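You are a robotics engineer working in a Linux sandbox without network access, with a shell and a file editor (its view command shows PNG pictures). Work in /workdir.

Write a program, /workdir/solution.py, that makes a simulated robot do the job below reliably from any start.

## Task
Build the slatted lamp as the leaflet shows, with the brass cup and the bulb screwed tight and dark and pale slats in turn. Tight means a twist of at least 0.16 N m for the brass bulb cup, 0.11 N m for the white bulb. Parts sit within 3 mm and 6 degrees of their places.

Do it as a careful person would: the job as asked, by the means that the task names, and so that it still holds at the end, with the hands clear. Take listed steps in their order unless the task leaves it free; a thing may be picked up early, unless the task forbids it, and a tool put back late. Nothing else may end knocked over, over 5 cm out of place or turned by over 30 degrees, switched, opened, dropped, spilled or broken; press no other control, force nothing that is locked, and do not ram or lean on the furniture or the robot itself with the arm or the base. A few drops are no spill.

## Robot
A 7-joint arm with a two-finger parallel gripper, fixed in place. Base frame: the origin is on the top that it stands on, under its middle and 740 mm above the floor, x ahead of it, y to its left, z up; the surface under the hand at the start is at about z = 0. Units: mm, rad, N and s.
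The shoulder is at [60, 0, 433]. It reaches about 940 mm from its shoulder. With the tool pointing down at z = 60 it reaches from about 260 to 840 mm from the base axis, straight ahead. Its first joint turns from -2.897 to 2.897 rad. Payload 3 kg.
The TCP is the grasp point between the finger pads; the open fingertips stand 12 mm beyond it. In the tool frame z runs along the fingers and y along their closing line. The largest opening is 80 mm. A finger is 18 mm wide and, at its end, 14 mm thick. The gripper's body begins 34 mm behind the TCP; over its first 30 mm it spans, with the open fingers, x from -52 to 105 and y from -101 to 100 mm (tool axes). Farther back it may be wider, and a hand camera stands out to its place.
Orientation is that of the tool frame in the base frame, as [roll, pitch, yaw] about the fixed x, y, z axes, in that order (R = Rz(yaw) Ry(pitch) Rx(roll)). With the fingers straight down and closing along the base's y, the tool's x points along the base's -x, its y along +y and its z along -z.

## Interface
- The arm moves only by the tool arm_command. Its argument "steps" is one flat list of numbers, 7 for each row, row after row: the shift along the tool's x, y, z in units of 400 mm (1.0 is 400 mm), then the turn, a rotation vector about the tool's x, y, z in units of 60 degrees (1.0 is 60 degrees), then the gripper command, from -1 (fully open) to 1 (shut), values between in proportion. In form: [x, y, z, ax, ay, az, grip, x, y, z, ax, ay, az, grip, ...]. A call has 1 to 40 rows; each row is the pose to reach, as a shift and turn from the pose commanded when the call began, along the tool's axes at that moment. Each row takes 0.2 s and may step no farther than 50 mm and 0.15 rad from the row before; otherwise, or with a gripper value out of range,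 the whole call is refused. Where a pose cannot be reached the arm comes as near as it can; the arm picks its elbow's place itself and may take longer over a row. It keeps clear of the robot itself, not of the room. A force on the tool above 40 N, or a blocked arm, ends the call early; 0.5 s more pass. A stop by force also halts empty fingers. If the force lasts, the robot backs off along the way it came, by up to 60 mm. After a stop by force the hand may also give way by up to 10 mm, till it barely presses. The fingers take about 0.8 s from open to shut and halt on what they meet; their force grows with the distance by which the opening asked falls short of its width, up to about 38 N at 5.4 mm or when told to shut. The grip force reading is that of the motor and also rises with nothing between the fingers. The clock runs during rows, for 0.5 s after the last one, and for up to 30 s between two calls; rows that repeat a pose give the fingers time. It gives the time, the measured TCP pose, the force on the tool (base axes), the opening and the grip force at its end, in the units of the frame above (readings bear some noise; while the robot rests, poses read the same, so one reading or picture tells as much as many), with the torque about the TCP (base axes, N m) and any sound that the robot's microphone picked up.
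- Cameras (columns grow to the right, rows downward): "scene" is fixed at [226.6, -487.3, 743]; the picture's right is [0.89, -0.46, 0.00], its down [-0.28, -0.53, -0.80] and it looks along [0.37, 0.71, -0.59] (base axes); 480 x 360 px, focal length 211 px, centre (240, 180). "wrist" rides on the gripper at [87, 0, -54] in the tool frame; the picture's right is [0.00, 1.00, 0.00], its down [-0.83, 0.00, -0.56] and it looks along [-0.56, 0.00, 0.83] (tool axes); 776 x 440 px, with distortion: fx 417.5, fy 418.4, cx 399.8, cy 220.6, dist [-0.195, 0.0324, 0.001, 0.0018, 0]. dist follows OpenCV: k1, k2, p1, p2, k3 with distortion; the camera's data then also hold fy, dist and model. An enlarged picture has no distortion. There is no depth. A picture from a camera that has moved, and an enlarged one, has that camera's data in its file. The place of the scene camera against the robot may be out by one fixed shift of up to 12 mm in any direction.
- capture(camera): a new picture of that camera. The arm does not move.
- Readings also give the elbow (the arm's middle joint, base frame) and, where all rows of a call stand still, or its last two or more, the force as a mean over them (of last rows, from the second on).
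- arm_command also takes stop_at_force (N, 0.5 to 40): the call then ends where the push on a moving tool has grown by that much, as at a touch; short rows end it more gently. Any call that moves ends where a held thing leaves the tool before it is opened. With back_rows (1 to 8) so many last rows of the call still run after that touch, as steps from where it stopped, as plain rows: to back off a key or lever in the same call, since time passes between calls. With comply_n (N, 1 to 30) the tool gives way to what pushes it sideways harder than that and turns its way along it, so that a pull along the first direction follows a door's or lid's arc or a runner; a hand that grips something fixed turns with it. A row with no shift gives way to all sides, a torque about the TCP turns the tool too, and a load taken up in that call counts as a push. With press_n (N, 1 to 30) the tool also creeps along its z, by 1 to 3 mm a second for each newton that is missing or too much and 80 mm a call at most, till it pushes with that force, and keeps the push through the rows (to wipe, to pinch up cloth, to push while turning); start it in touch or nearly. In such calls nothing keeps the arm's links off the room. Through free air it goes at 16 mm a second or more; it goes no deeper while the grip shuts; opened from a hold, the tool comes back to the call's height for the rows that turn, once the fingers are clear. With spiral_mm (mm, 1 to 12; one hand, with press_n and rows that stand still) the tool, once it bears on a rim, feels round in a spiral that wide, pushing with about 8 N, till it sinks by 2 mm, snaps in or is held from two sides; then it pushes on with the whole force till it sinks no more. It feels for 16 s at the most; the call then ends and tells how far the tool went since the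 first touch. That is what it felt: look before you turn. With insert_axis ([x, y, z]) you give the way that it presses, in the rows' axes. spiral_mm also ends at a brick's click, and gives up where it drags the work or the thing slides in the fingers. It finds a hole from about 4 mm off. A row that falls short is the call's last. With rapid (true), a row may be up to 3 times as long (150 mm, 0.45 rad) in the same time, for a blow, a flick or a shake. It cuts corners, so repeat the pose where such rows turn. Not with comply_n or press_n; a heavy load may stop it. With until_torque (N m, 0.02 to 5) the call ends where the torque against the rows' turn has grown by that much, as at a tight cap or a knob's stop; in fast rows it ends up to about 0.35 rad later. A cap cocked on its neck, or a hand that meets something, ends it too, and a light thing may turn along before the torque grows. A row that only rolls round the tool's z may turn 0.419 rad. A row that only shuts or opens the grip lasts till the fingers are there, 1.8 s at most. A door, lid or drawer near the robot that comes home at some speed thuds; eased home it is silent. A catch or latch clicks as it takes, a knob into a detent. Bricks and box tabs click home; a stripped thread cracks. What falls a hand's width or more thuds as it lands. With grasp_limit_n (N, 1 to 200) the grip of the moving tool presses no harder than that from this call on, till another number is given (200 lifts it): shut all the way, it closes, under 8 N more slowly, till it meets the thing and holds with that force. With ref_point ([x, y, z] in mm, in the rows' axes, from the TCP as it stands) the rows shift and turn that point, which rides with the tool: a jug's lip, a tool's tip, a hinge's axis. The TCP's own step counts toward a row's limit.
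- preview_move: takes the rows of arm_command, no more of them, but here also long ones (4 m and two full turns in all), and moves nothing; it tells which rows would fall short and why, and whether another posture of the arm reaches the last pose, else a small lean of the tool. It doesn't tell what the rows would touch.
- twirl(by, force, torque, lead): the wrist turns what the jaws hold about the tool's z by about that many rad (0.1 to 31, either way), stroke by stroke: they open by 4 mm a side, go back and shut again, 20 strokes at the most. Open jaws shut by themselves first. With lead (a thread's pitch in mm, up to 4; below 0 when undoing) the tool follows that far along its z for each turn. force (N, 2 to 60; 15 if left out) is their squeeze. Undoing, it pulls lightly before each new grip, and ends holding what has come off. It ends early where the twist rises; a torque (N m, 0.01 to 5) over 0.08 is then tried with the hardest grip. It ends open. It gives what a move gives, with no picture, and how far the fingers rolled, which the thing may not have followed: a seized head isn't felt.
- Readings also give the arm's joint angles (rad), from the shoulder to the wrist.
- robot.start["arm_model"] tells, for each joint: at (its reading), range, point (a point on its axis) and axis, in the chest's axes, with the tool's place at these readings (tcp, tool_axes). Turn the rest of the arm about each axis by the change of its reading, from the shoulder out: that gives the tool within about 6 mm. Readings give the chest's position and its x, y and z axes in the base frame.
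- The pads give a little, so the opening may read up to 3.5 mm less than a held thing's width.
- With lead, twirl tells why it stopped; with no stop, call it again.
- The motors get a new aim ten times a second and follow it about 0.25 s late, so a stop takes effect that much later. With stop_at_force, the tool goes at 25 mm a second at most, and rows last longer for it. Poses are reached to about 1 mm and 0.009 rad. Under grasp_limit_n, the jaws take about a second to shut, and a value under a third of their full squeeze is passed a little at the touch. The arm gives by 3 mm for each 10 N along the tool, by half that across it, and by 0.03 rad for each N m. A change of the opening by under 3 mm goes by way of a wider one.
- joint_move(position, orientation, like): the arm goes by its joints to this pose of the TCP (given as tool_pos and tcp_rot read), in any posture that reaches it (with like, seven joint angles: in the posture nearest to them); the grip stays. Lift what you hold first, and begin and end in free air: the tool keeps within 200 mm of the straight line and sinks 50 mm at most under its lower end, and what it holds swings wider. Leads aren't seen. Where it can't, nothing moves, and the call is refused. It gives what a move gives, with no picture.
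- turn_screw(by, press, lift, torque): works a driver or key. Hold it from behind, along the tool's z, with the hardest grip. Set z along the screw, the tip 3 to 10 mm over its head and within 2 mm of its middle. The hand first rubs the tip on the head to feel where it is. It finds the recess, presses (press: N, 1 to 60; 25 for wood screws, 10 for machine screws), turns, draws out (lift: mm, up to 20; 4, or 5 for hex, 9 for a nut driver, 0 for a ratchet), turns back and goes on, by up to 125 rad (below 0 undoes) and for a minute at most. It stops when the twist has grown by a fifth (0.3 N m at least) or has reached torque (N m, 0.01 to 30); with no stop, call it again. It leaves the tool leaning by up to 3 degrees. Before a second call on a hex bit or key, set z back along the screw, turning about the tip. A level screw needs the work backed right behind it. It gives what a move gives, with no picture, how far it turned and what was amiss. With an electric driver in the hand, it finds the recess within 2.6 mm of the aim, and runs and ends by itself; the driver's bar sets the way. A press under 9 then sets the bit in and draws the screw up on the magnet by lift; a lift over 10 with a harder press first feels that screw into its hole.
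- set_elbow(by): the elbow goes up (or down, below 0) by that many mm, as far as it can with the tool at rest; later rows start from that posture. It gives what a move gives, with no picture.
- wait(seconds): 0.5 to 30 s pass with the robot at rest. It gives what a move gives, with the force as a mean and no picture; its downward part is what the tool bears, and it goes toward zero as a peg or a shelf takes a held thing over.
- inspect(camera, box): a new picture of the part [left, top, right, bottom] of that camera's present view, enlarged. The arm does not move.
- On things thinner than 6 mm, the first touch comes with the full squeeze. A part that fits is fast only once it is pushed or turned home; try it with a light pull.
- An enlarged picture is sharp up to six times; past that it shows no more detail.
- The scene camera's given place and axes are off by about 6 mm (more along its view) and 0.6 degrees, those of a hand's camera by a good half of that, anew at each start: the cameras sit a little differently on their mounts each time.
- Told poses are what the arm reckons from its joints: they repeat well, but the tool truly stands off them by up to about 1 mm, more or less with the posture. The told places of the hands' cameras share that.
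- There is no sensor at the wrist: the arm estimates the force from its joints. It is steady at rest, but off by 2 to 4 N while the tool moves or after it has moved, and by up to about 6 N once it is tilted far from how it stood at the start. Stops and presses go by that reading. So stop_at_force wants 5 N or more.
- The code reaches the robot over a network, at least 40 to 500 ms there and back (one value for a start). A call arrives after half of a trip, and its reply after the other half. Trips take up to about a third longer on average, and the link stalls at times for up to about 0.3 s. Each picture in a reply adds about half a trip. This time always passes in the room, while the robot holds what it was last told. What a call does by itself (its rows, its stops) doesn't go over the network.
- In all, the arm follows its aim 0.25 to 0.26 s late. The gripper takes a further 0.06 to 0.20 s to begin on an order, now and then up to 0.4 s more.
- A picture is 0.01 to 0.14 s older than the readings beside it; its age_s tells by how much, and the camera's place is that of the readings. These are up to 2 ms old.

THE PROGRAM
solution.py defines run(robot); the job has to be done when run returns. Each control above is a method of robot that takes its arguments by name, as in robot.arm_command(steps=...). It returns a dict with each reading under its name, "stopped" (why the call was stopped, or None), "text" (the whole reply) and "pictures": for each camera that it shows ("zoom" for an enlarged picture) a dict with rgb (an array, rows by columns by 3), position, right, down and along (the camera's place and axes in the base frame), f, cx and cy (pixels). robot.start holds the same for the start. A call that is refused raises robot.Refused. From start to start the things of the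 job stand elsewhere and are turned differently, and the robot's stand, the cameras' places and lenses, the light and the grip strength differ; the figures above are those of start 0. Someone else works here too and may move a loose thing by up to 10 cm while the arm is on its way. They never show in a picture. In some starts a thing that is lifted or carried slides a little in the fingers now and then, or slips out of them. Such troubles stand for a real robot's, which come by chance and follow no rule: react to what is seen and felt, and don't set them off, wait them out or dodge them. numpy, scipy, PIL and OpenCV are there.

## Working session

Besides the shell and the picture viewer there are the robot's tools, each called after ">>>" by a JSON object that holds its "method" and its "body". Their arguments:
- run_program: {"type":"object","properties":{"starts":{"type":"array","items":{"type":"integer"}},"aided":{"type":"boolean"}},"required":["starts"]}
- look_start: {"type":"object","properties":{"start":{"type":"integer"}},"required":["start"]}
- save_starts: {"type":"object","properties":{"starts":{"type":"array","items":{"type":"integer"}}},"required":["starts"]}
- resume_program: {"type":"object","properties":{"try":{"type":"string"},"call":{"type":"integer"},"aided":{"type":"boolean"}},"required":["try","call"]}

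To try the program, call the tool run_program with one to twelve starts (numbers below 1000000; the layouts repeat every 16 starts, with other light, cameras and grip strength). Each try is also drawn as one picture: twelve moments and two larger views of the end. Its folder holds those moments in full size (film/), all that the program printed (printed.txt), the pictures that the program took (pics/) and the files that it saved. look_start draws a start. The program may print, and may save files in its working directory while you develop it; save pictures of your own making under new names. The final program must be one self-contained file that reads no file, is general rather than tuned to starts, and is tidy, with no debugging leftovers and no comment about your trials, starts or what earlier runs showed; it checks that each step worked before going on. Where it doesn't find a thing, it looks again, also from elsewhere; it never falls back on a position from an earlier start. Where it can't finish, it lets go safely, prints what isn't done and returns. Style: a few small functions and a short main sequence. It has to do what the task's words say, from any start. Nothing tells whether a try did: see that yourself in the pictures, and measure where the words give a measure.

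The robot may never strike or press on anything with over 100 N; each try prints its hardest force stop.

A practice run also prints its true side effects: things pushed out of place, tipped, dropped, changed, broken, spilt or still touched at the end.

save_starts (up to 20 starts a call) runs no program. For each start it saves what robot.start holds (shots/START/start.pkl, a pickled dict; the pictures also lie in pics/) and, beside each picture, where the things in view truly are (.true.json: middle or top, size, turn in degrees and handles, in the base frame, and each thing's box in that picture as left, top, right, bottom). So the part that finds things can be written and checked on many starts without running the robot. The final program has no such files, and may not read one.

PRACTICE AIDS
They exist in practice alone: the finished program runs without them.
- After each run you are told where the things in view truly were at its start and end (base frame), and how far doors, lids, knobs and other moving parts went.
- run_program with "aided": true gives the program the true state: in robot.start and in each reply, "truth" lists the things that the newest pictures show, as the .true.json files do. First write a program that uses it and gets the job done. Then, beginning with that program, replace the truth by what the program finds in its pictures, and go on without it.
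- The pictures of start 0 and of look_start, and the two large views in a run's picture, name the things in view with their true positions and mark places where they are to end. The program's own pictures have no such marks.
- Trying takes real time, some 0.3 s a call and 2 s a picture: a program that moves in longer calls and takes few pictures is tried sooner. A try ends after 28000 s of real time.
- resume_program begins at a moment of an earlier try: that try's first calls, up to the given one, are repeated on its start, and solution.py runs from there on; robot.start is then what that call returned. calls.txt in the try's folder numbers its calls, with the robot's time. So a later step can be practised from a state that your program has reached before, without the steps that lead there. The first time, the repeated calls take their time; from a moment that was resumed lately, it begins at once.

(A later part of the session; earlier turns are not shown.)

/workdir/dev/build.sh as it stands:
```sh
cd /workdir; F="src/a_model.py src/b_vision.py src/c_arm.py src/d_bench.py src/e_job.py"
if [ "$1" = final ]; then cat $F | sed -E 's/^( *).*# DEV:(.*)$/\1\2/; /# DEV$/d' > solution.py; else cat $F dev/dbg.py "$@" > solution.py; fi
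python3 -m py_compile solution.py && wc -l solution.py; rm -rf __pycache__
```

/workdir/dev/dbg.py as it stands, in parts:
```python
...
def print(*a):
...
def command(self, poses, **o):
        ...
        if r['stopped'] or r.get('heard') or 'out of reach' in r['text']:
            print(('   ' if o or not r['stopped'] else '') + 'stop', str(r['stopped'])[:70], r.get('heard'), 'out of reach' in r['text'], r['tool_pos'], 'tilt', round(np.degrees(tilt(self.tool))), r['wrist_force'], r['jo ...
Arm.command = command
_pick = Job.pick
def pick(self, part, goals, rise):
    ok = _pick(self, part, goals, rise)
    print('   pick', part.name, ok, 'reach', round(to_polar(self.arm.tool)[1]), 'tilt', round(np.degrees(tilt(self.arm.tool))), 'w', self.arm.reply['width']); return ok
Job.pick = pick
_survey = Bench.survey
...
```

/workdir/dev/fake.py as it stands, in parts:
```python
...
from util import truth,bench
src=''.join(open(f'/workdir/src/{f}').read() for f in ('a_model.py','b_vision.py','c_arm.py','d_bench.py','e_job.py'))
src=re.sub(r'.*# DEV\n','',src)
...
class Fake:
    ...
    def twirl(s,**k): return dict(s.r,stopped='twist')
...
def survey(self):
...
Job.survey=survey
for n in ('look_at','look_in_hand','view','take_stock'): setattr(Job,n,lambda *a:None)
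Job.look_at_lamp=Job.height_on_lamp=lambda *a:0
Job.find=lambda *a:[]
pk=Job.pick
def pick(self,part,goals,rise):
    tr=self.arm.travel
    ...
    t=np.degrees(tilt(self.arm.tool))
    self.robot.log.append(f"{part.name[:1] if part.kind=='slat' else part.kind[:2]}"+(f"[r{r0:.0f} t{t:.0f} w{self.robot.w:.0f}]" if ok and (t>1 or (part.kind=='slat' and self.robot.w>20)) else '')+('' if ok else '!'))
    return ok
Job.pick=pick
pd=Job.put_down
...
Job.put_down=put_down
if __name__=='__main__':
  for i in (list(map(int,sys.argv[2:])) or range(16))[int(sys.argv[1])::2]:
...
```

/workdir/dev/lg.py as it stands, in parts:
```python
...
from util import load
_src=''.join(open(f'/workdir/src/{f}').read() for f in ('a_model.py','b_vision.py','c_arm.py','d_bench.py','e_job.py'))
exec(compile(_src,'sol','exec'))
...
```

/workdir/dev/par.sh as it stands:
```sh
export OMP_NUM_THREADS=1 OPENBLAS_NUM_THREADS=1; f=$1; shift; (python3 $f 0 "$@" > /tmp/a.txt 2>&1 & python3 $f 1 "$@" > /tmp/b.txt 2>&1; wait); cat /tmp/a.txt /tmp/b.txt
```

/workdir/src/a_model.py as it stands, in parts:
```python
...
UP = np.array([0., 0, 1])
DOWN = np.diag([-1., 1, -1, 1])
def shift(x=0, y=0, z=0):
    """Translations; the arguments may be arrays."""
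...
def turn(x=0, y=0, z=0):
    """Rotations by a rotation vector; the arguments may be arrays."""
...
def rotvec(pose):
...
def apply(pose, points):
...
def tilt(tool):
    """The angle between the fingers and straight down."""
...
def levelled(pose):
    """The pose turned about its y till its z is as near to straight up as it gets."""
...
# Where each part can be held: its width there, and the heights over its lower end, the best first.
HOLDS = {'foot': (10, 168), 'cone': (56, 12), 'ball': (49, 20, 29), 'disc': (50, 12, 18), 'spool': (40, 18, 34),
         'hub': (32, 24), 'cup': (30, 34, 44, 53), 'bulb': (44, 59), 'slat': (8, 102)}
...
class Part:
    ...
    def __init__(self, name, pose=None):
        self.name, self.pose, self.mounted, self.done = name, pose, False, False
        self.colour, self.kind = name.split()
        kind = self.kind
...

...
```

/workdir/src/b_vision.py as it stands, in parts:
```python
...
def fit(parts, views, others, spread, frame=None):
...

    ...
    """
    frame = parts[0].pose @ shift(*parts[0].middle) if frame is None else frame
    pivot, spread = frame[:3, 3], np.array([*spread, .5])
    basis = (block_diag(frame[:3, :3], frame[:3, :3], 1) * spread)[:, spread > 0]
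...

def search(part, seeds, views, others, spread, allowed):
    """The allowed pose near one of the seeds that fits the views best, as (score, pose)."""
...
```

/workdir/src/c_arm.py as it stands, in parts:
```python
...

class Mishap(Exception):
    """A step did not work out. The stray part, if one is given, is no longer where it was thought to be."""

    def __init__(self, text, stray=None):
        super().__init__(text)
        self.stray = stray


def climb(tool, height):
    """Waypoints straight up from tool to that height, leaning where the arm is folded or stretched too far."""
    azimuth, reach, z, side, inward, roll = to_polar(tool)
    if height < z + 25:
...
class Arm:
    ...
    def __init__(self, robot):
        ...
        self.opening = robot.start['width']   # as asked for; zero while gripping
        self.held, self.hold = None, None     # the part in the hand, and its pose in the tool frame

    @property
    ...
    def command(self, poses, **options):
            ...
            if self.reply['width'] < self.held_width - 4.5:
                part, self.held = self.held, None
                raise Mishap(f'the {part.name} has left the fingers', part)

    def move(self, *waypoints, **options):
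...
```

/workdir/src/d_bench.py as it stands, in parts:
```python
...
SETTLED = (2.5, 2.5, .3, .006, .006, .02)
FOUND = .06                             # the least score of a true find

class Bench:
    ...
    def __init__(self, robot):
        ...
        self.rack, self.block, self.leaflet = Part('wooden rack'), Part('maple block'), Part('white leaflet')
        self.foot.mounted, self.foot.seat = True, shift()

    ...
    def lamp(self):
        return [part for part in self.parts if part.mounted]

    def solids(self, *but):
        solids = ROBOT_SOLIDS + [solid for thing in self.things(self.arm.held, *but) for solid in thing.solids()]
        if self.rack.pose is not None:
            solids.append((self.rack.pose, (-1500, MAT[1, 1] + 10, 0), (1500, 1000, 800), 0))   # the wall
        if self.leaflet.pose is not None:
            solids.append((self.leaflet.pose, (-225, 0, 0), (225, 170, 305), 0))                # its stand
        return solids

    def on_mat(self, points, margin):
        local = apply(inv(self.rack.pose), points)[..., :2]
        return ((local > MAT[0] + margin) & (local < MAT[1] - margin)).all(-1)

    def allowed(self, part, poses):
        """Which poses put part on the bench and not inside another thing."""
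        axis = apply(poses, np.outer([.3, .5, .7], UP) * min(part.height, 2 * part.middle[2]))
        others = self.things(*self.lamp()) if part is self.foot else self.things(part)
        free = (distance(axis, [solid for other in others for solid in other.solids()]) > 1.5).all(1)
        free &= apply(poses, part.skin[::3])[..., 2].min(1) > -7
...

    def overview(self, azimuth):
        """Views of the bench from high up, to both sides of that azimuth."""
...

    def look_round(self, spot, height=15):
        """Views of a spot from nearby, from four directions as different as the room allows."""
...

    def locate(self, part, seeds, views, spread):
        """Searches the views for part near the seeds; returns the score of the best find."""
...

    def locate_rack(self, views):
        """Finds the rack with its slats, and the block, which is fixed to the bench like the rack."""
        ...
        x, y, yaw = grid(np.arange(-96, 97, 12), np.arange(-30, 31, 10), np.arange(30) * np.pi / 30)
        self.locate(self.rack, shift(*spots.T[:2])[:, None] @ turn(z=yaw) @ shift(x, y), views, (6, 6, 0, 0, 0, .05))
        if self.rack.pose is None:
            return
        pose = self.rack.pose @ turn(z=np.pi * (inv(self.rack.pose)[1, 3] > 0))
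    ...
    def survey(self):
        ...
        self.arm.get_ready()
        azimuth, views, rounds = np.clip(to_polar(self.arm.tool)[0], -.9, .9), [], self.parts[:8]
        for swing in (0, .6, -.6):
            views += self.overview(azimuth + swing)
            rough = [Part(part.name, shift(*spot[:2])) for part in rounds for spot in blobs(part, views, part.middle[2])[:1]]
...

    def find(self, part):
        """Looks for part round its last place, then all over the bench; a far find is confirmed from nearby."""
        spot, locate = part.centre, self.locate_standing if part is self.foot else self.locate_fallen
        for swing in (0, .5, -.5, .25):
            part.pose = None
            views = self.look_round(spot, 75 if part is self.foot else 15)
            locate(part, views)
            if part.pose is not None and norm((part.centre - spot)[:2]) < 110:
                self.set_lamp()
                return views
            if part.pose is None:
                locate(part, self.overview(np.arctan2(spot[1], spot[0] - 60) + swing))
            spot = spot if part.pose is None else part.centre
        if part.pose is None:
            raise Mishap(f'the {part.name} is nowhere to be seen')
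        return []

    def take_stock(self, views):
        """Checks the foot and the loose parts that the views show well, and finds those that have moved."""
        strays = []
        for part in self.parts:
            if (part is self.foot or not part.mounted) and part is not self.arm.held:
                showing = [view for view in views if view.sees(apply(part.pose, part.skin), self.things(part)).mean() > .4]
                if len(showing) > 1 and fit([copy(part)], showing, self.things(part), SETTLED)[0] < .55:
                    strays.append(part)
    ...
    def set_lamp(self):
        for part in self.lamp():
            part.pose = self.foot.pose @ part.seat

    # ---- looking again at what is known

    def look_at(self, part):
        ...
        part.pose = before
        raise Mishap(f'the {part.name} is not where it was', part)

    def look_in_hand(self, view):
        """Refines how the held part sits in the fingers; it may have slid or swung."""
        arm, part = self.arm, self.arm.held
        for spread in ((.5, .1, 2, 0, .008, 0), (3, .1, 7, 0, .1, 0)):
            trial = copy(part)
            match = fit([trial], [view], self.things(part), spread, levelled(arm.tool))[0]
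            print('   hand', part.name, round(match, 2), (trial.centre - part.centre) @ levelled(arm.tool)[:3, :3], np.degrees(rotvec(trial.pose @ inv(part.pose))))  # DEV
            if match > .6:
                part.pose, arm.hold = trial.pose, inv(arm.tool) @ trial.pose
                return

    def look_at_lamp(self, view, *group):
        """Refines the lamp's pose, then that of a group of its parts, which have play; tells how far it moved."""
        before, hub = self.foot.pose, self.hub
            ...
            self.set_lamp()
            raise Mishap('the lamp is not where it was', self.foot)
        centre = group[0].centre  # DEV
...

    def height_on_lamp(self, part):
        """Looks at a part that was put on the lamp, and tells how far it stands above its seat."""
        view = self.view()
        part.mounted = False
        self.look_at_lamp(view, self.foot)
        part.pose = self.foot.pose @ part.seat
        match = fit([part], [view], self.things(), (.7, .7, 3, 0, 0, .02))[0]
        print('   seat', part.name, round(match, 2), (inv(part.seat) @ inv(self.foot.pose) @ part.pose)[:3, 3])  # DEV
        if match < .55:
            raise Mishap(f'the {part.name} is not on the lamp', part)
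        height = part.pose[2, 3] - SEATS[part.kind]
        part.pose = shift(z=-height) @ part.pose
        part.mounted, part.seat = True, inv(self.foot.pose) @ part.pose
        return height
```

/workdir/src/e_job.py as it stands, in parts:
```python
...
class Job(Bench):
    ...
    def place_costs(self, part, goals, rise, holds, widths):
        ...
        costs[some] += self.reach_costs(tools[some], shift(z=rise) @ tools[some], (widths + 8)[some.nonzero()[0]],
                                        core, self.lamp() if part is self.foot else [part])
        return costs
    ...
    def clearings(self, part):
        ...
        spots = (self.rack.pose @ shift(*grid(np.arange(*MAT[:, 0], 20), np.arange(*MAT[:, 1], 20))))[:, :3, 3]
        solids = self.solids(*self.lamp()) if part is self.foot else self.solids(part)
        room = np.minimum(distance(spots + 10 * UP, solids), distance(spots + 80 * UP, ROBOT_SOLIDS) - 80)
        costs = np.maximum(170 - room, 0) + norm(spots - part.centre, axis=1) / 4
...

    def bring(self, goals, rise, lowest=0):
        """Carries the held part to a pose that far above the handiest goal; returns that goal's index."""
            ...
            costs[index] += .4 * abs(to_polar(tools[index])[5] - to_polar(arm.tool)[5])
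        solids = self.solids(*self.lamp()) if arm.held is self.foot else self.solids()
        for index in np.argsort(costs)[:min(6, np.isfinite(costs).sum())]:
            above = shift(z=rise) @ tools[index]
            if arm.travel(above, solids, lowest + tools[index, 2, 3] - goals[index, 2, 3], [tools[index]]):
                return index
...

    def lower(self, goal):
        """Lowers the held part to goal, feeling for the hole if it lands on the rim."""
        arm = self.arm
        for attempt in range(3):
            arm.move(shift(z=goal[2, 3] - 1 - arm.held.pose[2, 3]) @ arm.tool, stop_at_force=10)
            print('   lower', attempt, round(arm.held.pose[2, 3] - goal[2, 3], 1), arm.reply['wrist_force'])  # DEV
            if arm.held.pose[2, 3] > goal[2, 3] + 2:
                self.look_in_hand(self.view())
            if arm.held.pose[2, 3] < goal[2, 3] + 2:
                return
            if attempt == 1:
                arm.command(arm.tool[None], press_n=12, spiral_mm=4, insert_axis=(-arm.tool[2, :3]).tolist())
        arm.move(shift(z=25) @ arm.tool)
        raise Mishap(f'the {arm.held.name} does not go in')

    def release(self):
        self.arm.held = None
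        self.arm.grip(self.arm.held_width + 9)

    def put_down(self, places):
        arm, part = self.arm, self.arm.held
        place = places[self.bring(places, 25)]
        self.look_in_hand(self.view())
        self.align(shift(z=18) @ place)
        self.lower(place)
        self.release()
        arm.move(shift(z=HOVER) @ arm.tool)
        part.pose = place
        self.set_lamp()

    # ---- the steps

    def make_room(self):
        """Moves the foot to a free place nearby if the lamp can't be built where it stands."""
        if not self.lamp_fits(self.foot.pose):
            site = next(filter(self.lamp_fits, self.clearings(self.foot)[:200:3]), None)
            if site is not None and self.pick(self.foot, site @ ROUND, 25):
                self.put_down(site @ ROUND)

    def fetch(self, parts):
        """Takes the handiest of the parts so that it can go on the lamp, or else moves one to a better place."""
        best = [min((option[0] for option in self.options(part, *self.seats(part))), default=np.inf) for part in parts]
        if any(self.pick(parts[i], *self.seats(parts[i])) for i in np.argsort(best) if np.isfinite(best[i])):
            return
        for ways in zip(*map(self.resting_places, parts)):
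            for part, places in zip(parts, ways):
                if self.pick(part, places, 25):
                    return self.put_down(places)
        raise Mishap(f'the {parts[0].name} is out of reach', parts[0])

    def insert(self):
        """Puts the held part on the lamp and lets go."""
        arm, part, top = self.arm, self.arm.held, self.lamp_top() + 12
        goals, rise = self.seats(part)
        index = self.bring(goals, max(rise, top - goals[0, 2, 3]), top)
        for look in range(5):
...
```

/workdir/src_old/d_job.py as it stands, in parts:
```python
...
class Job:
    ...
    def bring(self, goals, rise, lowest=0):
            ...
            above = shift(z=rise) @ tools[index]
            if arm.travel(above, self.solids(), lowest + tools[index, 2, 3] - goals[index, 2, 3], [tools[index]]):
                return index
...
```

```bash
cd /workdir; cp -r src /tmp/src_030; python3 - <<'E'
import re
def sub(f,a,b,n=1):
    s=open('src/'+f).read(); assert s.count(a)>=1,(f,a); open('src/'+f,'w').write(s.replace(a,b) if n==0 else s.replace(a,b,n))
def between(f,a,b,new):
    s=open('src/'+f).read(); i=s.index(a); j=s.index(b,i+1) if b else len(s); open('src/'+f,'w').write(s[:i]+new+s[j:])
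sub('a_model.py',"'foot': (10, 168)","'foot': (10, 158)")
sub('a_model.py',"        self.name, self.pose, self.mounted, self.done = name, pose, False, False\n",
"""        self.name, self.pose, self.seat = name, pose, None   # seat: its pose on the foot, once it is mounted
        self.mounted = self.done = self.lost = False
""")
# vision: riders
between('b_vision.py','def search(',None,'''def search(part, riders, seeds, views, others, spread, allowed):
    """The allowed pose near one of the seeds that fits the views best, as (score, pose). The riders sit on part."""
    dice, middle, found = np.random.default_rng(0), shift(*part.middle), [(0, None)]
    for size in (1, .5, 0):
        seeds = seeds[allowed(part, seeds)]
        if not len(seeds):
            return found[0]
        scores = [evidence(part, some, views) for some in np.array_split(seeds, len(seeds) // 2000 + 1)]
        seeds = seeds[np.argsort(-np.concatenate(scores))]
        if size:
            moves = (dice.normal(0, size, (20, 6)) * spread).T
            near = seeds[:50, None] @ middle @ shift(*moves[:3]) @ turn(*moves[3:]) @ inv(middle)
            seeds = np.concatenate([seeds[:50], *near])
    group = [copy(one) for one in (part, *riders)]
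    for _ in range(3):
        if len(seeds):
            group[0].pose = seeds[0]
            for rider in group[1:]:
                rider.pose = seeds[0] @ rider.seat
            fit(group, views, others + group, spread)
            match, pose = fit(group, views, others + group, np.multiply(spread, .5))[0], group[0].pose
            if allowed(part, pose[None])[0]:
                found.append((match ** 3 * evidence(part, pose[None], views)[0], pose))
            seeds = seeds[norm(apply(seeds - seeds[0], np.outer([0, 2], part.middle)), axis=2).max(1) > 8]
    return max(found, key=lambda entry: entry[0])
''')
# arm
between('c_arm.py','class Mishap','def climb','''class Mishap(Exception):
    """A step did not work out."""


def astray(part, text='is not where it was'):
    """Marks part as one to be looked for, and gives the mishap to raise."""
    part.lost = True
    return Mishap(f'the {part.name} {text}')


''')
sub('c_arm.py',"""        self.held, self.hold = None, None     # the part in the hand, and its pose in the tool frame
""","""        self.held = self.held_width = None    # the part in the hand, and the opening on it
        self.hold = self.first_hold = None    # its pose in the tool frame: as last seen, and as taken
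""")
sub('c_arm.py',"""                part, self.held = self.held, None
                raise Mishap(f'the {part.name} has left the fingers', part)""","""                part, self.held = self.held, None
                part.pose = shift(*part.centre[:2])
                raise astray(part, 'has left the fingers')""")
# bench
sub('d_bench.py',"""        return [part for part in self.parts if part.mounted]
""","""        return [part for part in self.parts if part.mounted]

    def lamp_top(self):
        return max(part.pose[2, 3] + part.height for part in self.lamp())

    def set_lamp(self):
        foot = shift(*self.foot.pose[:2, 3])
        for part in self.lamp():
            part.pose = foot @ part.seat

    def mount(self, *parts):
        for part in parts:
            part.mounted, part.seat = True, shift(*-self.foot.pose[:2, 3]) @ part.pose

    def riders(self, part):
        return self.lamp()[1:] if part is self.foot else []
""")
sub('d_bench.py',"""        others = self.things(*self.lamp()) if part is self.foot else self.things(part)
        free = (distance(axis, [solid for other in others for solid in other.solids()]) > 1.5).all(1)""",
"""        solids = [solid for other in self.things(part, *self.riders(part)) for solid in other.solids()]
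        free = (distance(axis, solids) > 1.5).all(1)""")
between('d_bench.py','    def overview(','    def look_round','''    def overview(self, swing):
        """Views of the mat from high up, on a sweep round the shoulder and back."""
        stations = [(azimuth, 1.35) for azimuth in (-1.6, -.9, -.2, .5, 1.2)]
        stations += [(azimuth, -1.35) for azimuth in (1.6, 1, .3, -.4)]
        views = [self.view() for azimuth, roll in stations
                 if self.arm.travel(from_polar(azimuth + swing, 350, 450, roll=roll), self.solids(), 420)]
        return [view for view in views if view.mat[0] < min(view.mat[0] for view in views) + .05]

''')
between('d_bench.py','    def locate(self','    def locate_rack','''    def locate(self, part, seeds, views, spread, least=FOUND):
        """Searches the views for part near the seeds; returns the score of the find, or zero if there is none."""
        riders = self.riders(part)
        score, pose = search(part, riders, seeds.reshape(-1, 4, 4), views, self.things(part, *riders), spread, self.allowed)
        print('   locate', part.name, round(score, 3), pose is not None and (pose[:3, 3], round(np.degrees(tilt(pose @ DOWN)))))  # DEV
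        if score <= least:
            return 0
        part.pose = pose
        return score

    def locate_standing(self, part, views):
        spots = blobs(part, views, part.middle[2])[:12]
        x, y, yaw = grid([-6, 0, 6], [-6, 0, 6], np.arange(6 if part is self.hub else 1) * np.pi / 24)
        return self.locate(part, shift(*spots.T[:2])[:, None] @ shift(x, y) @ turn(z=yaw), views, SLIDE)

    def locate_fallen(self, part, views):
        """Searches for part in any attitude, and tries the best find end for end too."""
        score = len(views) > 1 and self.locate(part, guesses(part, views, self.solids(part, self.rack)), views, TUMBLE)
        if not score:
            return 0
        self.locate(part, part.pose @ shift(z=part.height + np.arange(-8, 9, 4)) @ turn(x=np.pi), views, TUMBLE, score)
        if part.kind in ('ball', 'disc', 'spool') and part.pose[2, 2] < 0:
            part.pose = part.pose @ shift(z=part.height) @ turn(x=np.pi)
        centre, axis = part.centre, part.pose[:3, 2]
        if part.round and axis[2] > .99:
            part.pose = shift(*centre) @ turn(*np.cross(axis, UP)) @ shift(*-centre) @ part.pose
        elif part.round:
            part.pose = part.pose @ turn(z=np.arctan2(part.pose[2, 1], part.pose[2, 0]))
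        lowest = apply(part.pose, part.points)[:, 2].min()
        part.pose = shift(z=-lowest * (lowest < 3)) @ part.pose
        return score

''')
sub('d_bench.py',"""        self.locate(self.rack, shift(*spots.T[:2])[:, None] @ turn(z=yaw) @ shift(x, y), views, (6, 6, 0, 0, 0, .05))
        if self.rack.pose is None:
            return""","""        seeds = shift(*spots.T[:2])[:, None] @ turn(z=yaw) @ shift(x, y)
        if not self.locate(self.rack, seeds, views, (6, 6, 0, 0, 0, .05)):
            return""")
sub('d_bench.py',"""        azimuth, views, rounds = np.clip(to_polar(self.arm.tool)[0], -.9, .9), [], self.parts[:8]
        for swing in (0, .6, -.6):
            views += self.overview(azimuth + swing)""","""        views, rounds = [], self.parts[:8]
        for swing in SWINGS:
            views += self.overview(swing)""")
sub('d_bench.py',"FOUND = .06 ","SWINGS = (0, .3, -.2)                   # each sweep of a search looks from other places\nFOUND = .06 ")
between('d_bench.py','    def find(self','    # ---- looking again','''    def find(self, part):
        """Looks for part round its last place, then all over the bench; a far find is confirmed from nearby."""
        locate = self.locate_standing if part is self.foot else self.locate_fallen
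        for swing in SWINGS:
            spot = part.centre
            views = self.look_round(spot, self.lamp_top() - 110 if part is self.foot else 15)
            if not locate(part, views):
                locate(part, self.overview(swing))
            elif norm((part.centre - spot)[:2]) < 110:
                part.lost = False
                self.set_lamp()
                return self.take_stock(views, part)
        raise Mishap(f'the {part.name} is nowhere to be seen')

    def take_stock(self, views, *but):
        """Checks the foot and the loose parts that the views show well, and marks those that have moved."""
        for part in self.parts:
            if (part is self.foot or not part.mounted) and part not in (self.arm.held, *but):
                others = self.things(part)
                showing = [view for view in views if view.sees(apply(part.pose, part.skin), others).mean() > .4]
                if len(showing) > 1 and fit([copy(part)], showing, others, SETTLED)[0] < .55:
                    print(astray(part))

''')
sub('d_bench.py',"        raise Mishap(f'the {part.name} is not where it was', part)","        raise astray(part)")
between('d_bench.py','    def look_in_hand','    def look_at_lamp','''    def look_in_hand(self, view):
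        """Refines how the held part sits in the fingers; it may have slid or swung since it was taken."""
        arm, part = self.arm, self.arm.held
        part.pose, others = arm.tool @ arm.first_hold, self.things(part)
        slid, before = copy(part), part.pose
        match = fit([part], [view], others, (.5, .1, 1, 0, .005, 0), levelled(arm.tool))[0]
        print('   hand', part.name, round(match, 2), (part.pose - before)[:3, 3] @ levelled(arm.tool)[:3, :3], np.degrees(rotvec(part.pose @ inv(before))))  # DEV
        if fit([slid], [view], others, (3, .1, 7, 0, .1, 0), levelled(arm.tool))[0] > max(match + .12, .6):
            part.pose, arm.first_hold = slid.pose, inv(arm.tool) @ slid.pose
            print('slid', part.name, round(match, 2), (part.pose - before)[:3, 3] @ levelled(arm.tool)[:3, :3], np.degrees(rotvec(part.pose @ inv(before))))  # DEV
        arm.hold = inv(arm.tool) @ part.pose

''')
sub('d_bench.py',"            raise Mishap('the lamp is not where it was', self.foot)","            raise astray(self.foot)")
sub('d_bench.py',"""        for part in self.lamp():
            part.seat = inv(self.foot.pose) @ part.pose
        return moved""","""        self.mount(*self.lamp())
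        return moved""")
between('d_bench.py','    def height_on_lamp',None,'''    def height_on_lamp(self, part):
        """Looks at a part that was put on the lamp, and tells how far it stands above its seat."""
        view = self.view()
        self.look_at_lamp(view, self.foot, but=part)
        seated = part.pose
        match = fit([part], [view], self.things(), (.7, .7, 3, 0, 0, .02))[0]
        print('   seat', part.name, round(match, 2), (inv(seated) @ part.pose)[:3, 3])  # DEV
        if match < .55:
            part.mounted, part.pose = False, shift(*part.centre[:2])
            raise astray(part, 'is not on the lamp')
        height = part.pose[2, 3] - seated[2, 3]
        part.pose = shift(z=-height) @ part.pose
        self.mount(part)
        return height
''')
E
sed -n '/def look_at_lamp/,/return moved/p' src/d_bench.py
```

```text
    def look_at_lamp(self, view, *group):
        """Refines the lamp's pose, then that of a group of its parts, which have play; tells how far it moved."""
        before, hub = self.foot.pose, self.hub
        if hub.mounted and not any(slat.mounted for slat in self.slats):
            trials = [copy(hub) for _ in range(5)]
            for trial, swing in zip(trials, (0, 1, -1, 2, -2)):
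                trial.pose = hub.pose @ turn(z=swing * np.pi / 20)
            best = max(trials, key=lambda trial: fit([trial], [view], self.things(hub), (3, 3, 0, 0, 0, .05))[0])
            hub.pose = hub.pose @ turn(z=rotvec(inv(hub.pose) @ best.pose)[2])
        match = fit(self.lamp(), [view], self.things(), (3, 3, 0, 0, 0, .02))[0]
        moved = norm((self.foot.pose - before)[:2, 3])
        print('   lamp', round(match, 2), (self.foot.pose - before)[:2, 3])  # DEV
        if match < .5 or moved > 9:
            self.foot.pose = before
            self.set_lamp()
            raise astray(self.foot)
        centre = group[0].centre  # DEV
        match = fit(group, [view], self.things(), (.7, .7, 0, 0, 0, .02))[0]  # DEV:fit(group, [view], self.things(), (.7, .7, 0, 0, 0, .02))
        print('   base', round(match, 2), group[0].centre - centre)  # DEV
        self.mount(*self.lamp())
        return moved
```

```bash
cd /workdir; cat > dev/ed.py <<'E'
def sub(f,a,b,n=1):
    s=open('/workdir/src/'+f).read(); assert s.count(a)>=1,(f,a); open('/workdir/src/'+f,'w').write(s.replace(a,b) if n==0 else s.replace(a,b,n))
def between(f,a,b,new):
    s=open('/workdir/src/'+f).read(); i=s.index(a); j=s.index(b,i+1) if b else len(s); open('/workdir/src/'+f,'w').write(s[:i]+new+s[j:])
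E
python3 - <<'E'
exec(open('dev/ed.py').read())
sub('d_bench.py',"self.foot.mounted, self.foot.seat = True, shift()","self.foot.mounted, self.foot.done, self.foot.seat = True, True, shift()")
between('d_bench.py','    def look_at_lamp',None,'''    def look_at_lamp(self, view, *group):
        """Refines the lamp's pose, then that of a group of its parts, which have play; tells how far it moved."""
        before, hub, built = self.foot.pose, self.hub, [part for part in self.parts if part.done]
        if hub.done and not any(slat.mounted for slat in self.slats):
            trials = [copy(hub) for _ in range(5)]
            for trial, swing in zip(trials, (0, 1, -1, 2, -2)):
                trial.pose = hub.pose @ turn(z=swing * np.pi / 20)
            best = max(trials, key=lambda trial: fit([trial], [view], self.things(hub), (3, 3, 0, 0, 0, .05))[0])
            hub.pose = hub.pose @ turn(z=rotvec(inv(hub.pose) @ best.pose)[2])
        match = fit(built, [view], self.things(), (3, 3, 0, 0, 0, .02))[0]
        moved = norm((self.foot.pose - before)[:2, 3])
        print('   lamp', round(match, 2), (self.foot.pose - before)[:2, 3])  # DEV
        if match < .5 or moved > 9:
            self.foot.pose = before
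            self.set_lamp()
            raise astray(self.foot)
        if group:
            centre = group[0].centre  # DEV
            match = fit(group, [view], self.things(), (.7, .7, 0, 0, 0, .02))[0]  # DEV:fit(group, [view], self.things(), (.7, .7, 0, 0, 0, .02))
            print('   base', round(match, 2), group[0].centre - centre)  # DEV
        self.mount(*built)
        self.set_lamp()
        return moved

    def height_on_lamp(self, part):
        """Tells how far a part that was put on the lamp stands above its seat; in doubt it looks from all round."""
        views, seen = [self.view()], copy(part)
        self.look_at_lamp(views[0])
        for _ in range(2):
            seen.pose = part.pose
            match = fit([seen], views, self.things(part), (.7, .7, 3, 0, 0, .02))[0]
            print('   seat', part.name, round(match, 2), (inv(part.pose) @ seen.pose)[:3, 3])  # DEV
            if match > .6:
                height = (seen.pose - part.pose)[2, 3]
                part.pose = shift(z=-height) @ seen.pose
                self.mount(part)
                return height
            views = views[1:] or self.look_round(part.centre, part.centre[2])
        part.mounted, part.pose = False, shift(*part.centre[:2])
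        raise astray(part, 'is not on the lamp')
''')
sub('d_bench.py',"""        for _ in range(2):
            seen.pose = part.pose
            match""","""        for again in (False, True):
            views, seen.pose = self.look_round(part.centre, part.centre[2]) if again else views, part.pose
            match""")
sub('d_bench.py',"""            views = views[1:] or self.look_round(part.centre, part.centre[2])
""","")
sub('b_vision.py',"""    frame = parts[0].pose @ shift(*parts[0].middle) if frame is None else frame
""","""    if not views:
        return 0, None
    frame = parts[0].pose @ shift(*parts[0].middle) if frame is None else frame
""")
f='e_job.py'
sub(f,"""    def lamp_top(self):
        return max(part.pose[2, 3] + part.height for part in self.lamp())

""","")
between(f,'    def pick(self','    def bring','''    def grasp(self, part, goals, rise):
        """Grips part in a way that suits one of the goals; returns the pose it came from, or None if there is no way."""
        arm = self.arm
        for _, tool, hover, width in self.options(part, goals, rise):
            arm.grip(width + 10)
            if arm.travel(hover, self.solids(), lowest=hover[2, 3] + 40, then=[tool, hover, *climb(hover, 240)]):
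                break
        else:
            return None
        hold = inv(tool) @ part.pose
        self.look_at(part)
        tool, hover = part.pose @ inv(hold), part.pose @ inv(hold) @ inv(tool) @ hover
        arm.move(hover)
        if not arm.move(tool, stop_at_force=10):
            arm.move(hover)
            raise astray(part, 'or something else met the fingers too early')
        if not -4 < arm.grip(0) - width < 2:
            print('   width', arm.reply['width'], width)  # DEV
            arm.grip(width + 10)
            arm.move(hover)
            raise astray(part, 'is not between the fingers')
        error = inv(arm.tool) @ tool
        arm.hold = arm.first_hold = shift(error[0, 3], 0, error[2, 3]) @ turn(y=rotvec(error)[1]) @ hold
        arm.held, arm.held_width = part, arm.reply['width']
        return hover

    def pick(self, part, goals, rise):
        hover = self.grasp(part, goals, rise)
        if hover is not None:
            self.arm.move(shift(z=8) @ self.arm.tool, hover)
        return hover is not None

''')
between(f,'    def lower(self','    def release','''    def lower(self, goal):
        """Lowers the held part to goal, feeling for the hole if it lands on the rim, which is 10 mm higher or more."""
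        arm = self.arm
        for attempt in range(3):
            arm.move(shift(z=goal[2, 3] - 2 - arm.held.pose[2, 3]) @ arm.tool, stop_at_force=10)
            print('   lower', attempt, round(arm.held.pose[2, 3] - goal[2, 3], 1), arm.reply['wrist_force'])  # DEV
            if arm.held.pose[2, 3] > goal[2, 3] + 5:
                self.look_in_hand(self.view())
            if arm.held.pose[2, 3] < goal[2, 3] + 5:
                return
            if attempt == 1:
                arm.command(arm.tool[None], press_n=12, spiral_mm=4, insert_axis=(-arm.tool[2, :3]).tolist())
        arm.move(shift(z=25) @ arm.tool)
        raise Mishap(f'the {arm.held.name} does not go in')

''')
between(f,'    def release',None,'''    def release(self):
        """Lets go and lifts the hand off."""
        arm = self.arm
        arm.held = None
        arm.grip(arm.held_width + 9)
        arm.move(shift(z=HOVER) @ arm.tool)

    def put_down(self, places):
        part, place = self.arm.held, places[self.bring(places, 25)]
        self.look_in_hand(self.view())
        self.align(shift(z=18) @ place)
        self.lower(place)
        self.release()
        part.pose = place

    # ---- the steps

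    def make_room(self):
        """Moves the foot if the lamp can't be built where it stands: low and in one go, as it is heavy for the grip."""
        arm, foot = self.arm, self.foot
        for site in [] if self.lamp_fits(foot.pose) else self.clearings(foot)[:600:3]:
            path = np.linspace(foot.pose, site, int(norm((site - foot.pose)[:2, 3]) / 25) + 2)
            if distance(path[:, :3, 3] + 10 * UP, self.solids(*self.lamp())).min() > 73 and self.lamp_fits(site):
                if self.grasp(foot, site[None], 20) is not None:
                    tools = path @ inv(arm.hold)
                    arm.move(*shift(z=np.linspace(10, 20, len(path))) @ tools, tools[-1])
                    self.release()
                    self.set_lamp()
                return

    def fetch(self, parts):
        """Takes the handiest of the parts so that it can go on the lamp, or else moves one to a better place."""
        best = [min((option[0] for option in self.options(part, *self.seats(part))), default=np.inf) for part in parts]
        if any(self.pick(parts[i], *self.seats(parts[i])) for i in np.argsort(best) if np.isfinite(best[i])):
            return
        for ways in zip(*map(self.resting_places, parts)):
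            for part, places in zip(parts, ways):
                if self.pick(part, places, 25):
                    return self.put_down(places)
        raise astray(parts[0], 'is out of reach')

    def insert(self):
        """Puts the held part on the lamp and lets go."""
        arm, part, top = self.arm, self.arm.held, self.lamp_top() + 12
        goals, rise = self.seats(part)
        index = self.bring(goals, max(rise, top - goals[0, 2, 3]), top)
        goal = goals[index]
        try:
            for look in range(5):
                view = self.view()
                moved = self.look_at_lamp(view, self.base(part), *(slat for slat in self.slats if slat.mounted))
                self.look_in_hand(view)
                goal = min(self.seats(part)[0], key=lambda seat: norm(seat - goal))
                self.align(shift(z=rise - 4) @ goal)
                if look and moved < 1:
                    break
            self.lower(goal)
        except Mishap:
            if arm.held:   # what slips out right over its seat may well fall home, and is looked for there first
                raise
        part.lost, part.pose = False, shift(z=SEATS[part.kind] - goal[2, 3]) @ goal
        self.mount(part)
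        self.release()

    def screw(self, part, length, pitch, torque):
        """Turns part home with the tool upright on its axis."""
        arm, height = self.arm, min(max(self.height_on_lamp(part), 0), length)
        grip = from_polar(*to_polar(part.pose @ DOWN)[:2], SEATS[part.kind] + height + part.holds[0], roll=.6)
        arm.grip(part.width + 10)
        if not (arm.travel(shift(z=HOVER) @ grip, self.solids()) and arm.move(grip, stop_at_force=10)):
            raise Mishap(f'the fingers did not get to the {part.name}')
        for _ in range(3):
            arm.reply = self.robot.twirl(by=25, force=20, torque=torque, lead=pitch)
            arm.opening = arm.reply['width']
            print('   twirl', arm.reply['stopped'], arm.reply.get('fingers rolled'), arm.reply.get('heard'), arm.reply['tool_pos'])  # DEV
            if 'twist' in (arm.reply['stopped'] or ''):
                arm.move(shift(z=HOVER) @ arm.tool)
                return
        raise Mishap(f'the {part.name} does not come tight')

    def secure(self, part):
        """Screws part tight if it has a thread, and makes sure that it sits in its place."""
        if part.kind in THREADS:
            self.screw(part, *THREADS[part.kind])
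        height = self.height_on_lamp(part)
        if height > 3:
            if part.kind == 'slat':   # it is taken out and put in afresh
                part.mounted, part.pose = False, shift(z=height) @ part.pose
            raise Mishap(f'the {part.name} stands too high')
        part.done = True

    def step(self):
        """Does the next thing that the lamp needs."""
        todo = [part for part in self.parts if not part.done]
        lost, fresh = [part for part in self.parts if part.lost], [part for part in todo if part.mounted]
        if lost:
            self.find(lost[0])
        elif self.arm.held:
            self.insert()
        elif fresh:
            self.secure(fresh[0])
        else:
            if not self.hub.mounted:
                self.make_room()
            self.fetch([part for part in todo if part.name == todo[0].name])

    def build(self):
        """Works through the leaflet's steps; gives up after twenty moves in a row that complete no step."""
        arm, idle, upset = self.arm, 0, False
        while not all(part.done for part in self.parts) and idle < 20:
            count = sum(part.done for part in self.parts)
            try:
                if upset:
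                    arm.move(*climb(arm.tool, min(arm.tool[2, 3] + 60, 330)))
                self.step()
                upset = False
            except (Mishap, self.robot.Refused) as mishap:
                print(mishap)
                upset = True
            idle = 0 if sum(part.done for part in self.parts) > count else idle + 1

    def leave(self):
        """Sets down what is still in the hand, and takes the hand away."""
        arm = self.arm
        try:
            if arm.held:
                self.put_down(next(self.resting_places(arm.held)))
        except Mishap:
            arm.held = None
            arm.move(shift(z=-arm.tool[2, 3]) @ arm.tool, stop_at_force=6)
            self.release()
        arm.move(*climb(arm.tool, 380))


def run(robot):
    job = Job(robot)
    try:
        job.survey()
        job.build()
    except (Mishap, robot.Refused) as trouble:
        print(trouble)
    job.leave()
    missing = [part.name for part in job.parts if not part.done]
    print('Not in place: ' + ', '.join(missing) if missing else 'The lamp is built.')
''')
sub(f,"""        solids = self.solids(*self.lamp()) if arm.held is self.foot else self.solids()
""","")
sub(f,"arm.travel(above, solids, lowest","arm.travel(above, self.solids(), lowest")
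sub(f,"        solids = self.solids(*self.lamp()) if part is self.foot else self.solids(part)\n","        solids = self.solids(part, *self.riders(part))\n")
sub(f,"core, self.lamp() if part is self.foot else [part])","core, [part, *self.riders(part)])")
s=open('dev/fake.py').read()
s=s.replace("for n in ('look_at','look_in_hand','view','take_stock')","for n in ('look_at','look_in_hand','view')").replace("Job.find=lambda *a:[]","Job.find=lambda s,p:setattr(p,'lost',False)")
s=s.replace("pk=Job.pick","pk=Job.grasp").replace("Job.pick=pick","Job.grasp=pick").replace("if ok and (t>1","if ok is not None and (t>1").replace("('' if ok else '!')","('' if ok is not None else '!')")
s=s.replace("if __name__","""mr=Job.make_room
def make_room(self):
    a=self.foot.pose[:2,3].copy(); ok=self.lamp_fits(self.foot.pose); mr(self)
    if not ok: self.robot.log.append(f'{a.round()}=>{self.foot.pose[:2,3].round()}')
Job.make_room=make_room
if __name__""")
open('dev/fake.py','w').write(s)
E
time bash dev/par.sh dev/fake.py
```

```text
Still running in the background as job /tmp/bash_jobs.1000/9c8719562ddc (pid 5831).
```

```bash
cd /workdir; cat dev/par.sh; cat /tmp/bash_jobs.1000/9c8719562ddc/stdout; ls -t /tmp/*.txt /tmp/*.out 2>/dev/null | head; ps aux | grep fake | head
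```

```text
export OMP_NUM_THREADS=1 OPENBLAS_NUM_THREADS=1; f=$1; shift; (python3 $f 0 "$@" > /tmp/a.txt 2>&1 & python3 $f 1 "$@" > /tmp/b.txt 2>&1; wait); cat /tmp/a.txt /tmp/b.txt
0 73 302 co[r820 t24 w56] ba di sp hu[r824 t24 w32] cu[r443 t8 w30] bu w w w[r402 t0 w30] w[r249 t16 w8] m m m m <The lamp is built.>
2 70 283 co ba di[r519 t8 w50] sp hu cu bu w w w w[r264 t8 w8] m m m m[r286 t8 w8] <The lamp is built.>
4 78 300 co ba[r232 t8 w49] di sp hu cu bu w w w w[r638 t8 w8] m m m[r679 t8 w8] m[r827 t16 w8] <The lamp is built.>
6 77 303 co ba di sp hu[r782 t8 w32] cu bu w w w w[r249 t16 w8] m m m m <The lamp is built.>
8 83 320 fo[r305 t8 w10] [353. -85.]=>[435.  55.] co ba di sp hu[r792 t8 w32] cu[r800 t8 w30] bu w w w w[r238 t16 w8] m m m m[r273 t8 w8] <The lamp is built.>
10 82 312 co ba di sp hu[r824 t24 w32] cu bu w w w[r257 t8 w8] w[r166 t40 w30] m m[r229 t16 w8] m[r247 t16 w8] m[r202 t32 w8] <The lamp is built.>
12 74 320 fo [571. 189.]=>[475. -25.] co ba di sp hu[r193 t24 w32] cu bu w w w[r817 t8 w8] w[r849 t24 w8] m m m m[r873 t40 w8] <The lamp is built.>
14 74 292 co[r450 t8 w56] ba di sp hu cu bu w w w w[r264 t8 w8] m m m m <The lamp is built.>
1 74 298 co ba di[r613 t8 w50] sp[r810 t16 w40] hu[r790 t8 w32] cu bu w w w w[r195 t24 w8] m m m[r251 t8 w8] m[r239 t16 w8] <The lamp is built.>
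3 79 326 co ba di[r222 t16 w50] sp hu cu bu w w w[r271 t8 w8] w[r213 t32 w30] m m m[r218 t16 w8] m[r238 t16 w8] <The lamp is built.>
5 77 286 co[r550 t8 w56] ba di sp hu[r843 t32 w32] cu[r465 t8 w30] bu[r590 t8 w44] w w w w m m m m <The lamp is built.>
7 76 285 co[r507 t8 w56] ba di sp hu cu bu w w w w m m m m <The lamp is built.>
9 87 313 co ba di sp[r118 t48 w40] hu cu bu w w w w m m m m[r609 t48 w8] <The lamp is built.>
11 84 300 co ba di sp hu cu[r803 t8 w30] bu w w w w m m m m <The lamp is built.>
13 75 292 co ba di sp hu cu bu w w w w[r256 t8 w8] m m m[r267 t8 w8] m[r382 t16 w8] <The lamp is built.>
15 77 293 co[r580 t8 w56] ba di[r831 t24 w50] sp[r639 t8 w40] hu[r809 t16 w32] cu bu w w w[r357 t8 w8] w[r264 t8 w8] m m m m <The lamp is built.>
/tmp/b.txt
/tmp/a.txt
/tmp/f1.txt
/tmp/f2.txt
agent     5864  0.0  0.0   4320  2612 ?        S    00:05   0:00 grep fake
```

```bash
cd /workdir; python3 - <<'E'
s=open('dev/dbg.py').read()
s=s.replace("_pick = Job.pick","_pick = Job.grasp").replace("Job.pick = pick","Job.grasp = pick").replace("part.name, ok, 'reach'","part.name, ok is not None, 'reach'").replace("'w', self.arm.reply['width'])","'w', self.arm.reply['width'], self.arm.reply['grip_force'], 'q', np.array(self.arm.reply['joint angles']))")
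s=s.replace("str(r['stopped'])[:70]","str(r['stopped']).replace('the force on the tool changed by as much as was asked', 'touch')[:70]")
open('dev/dbg.py','w').write(s)
E
bash dev/build.sh
```

```text
1365 solution.py
```

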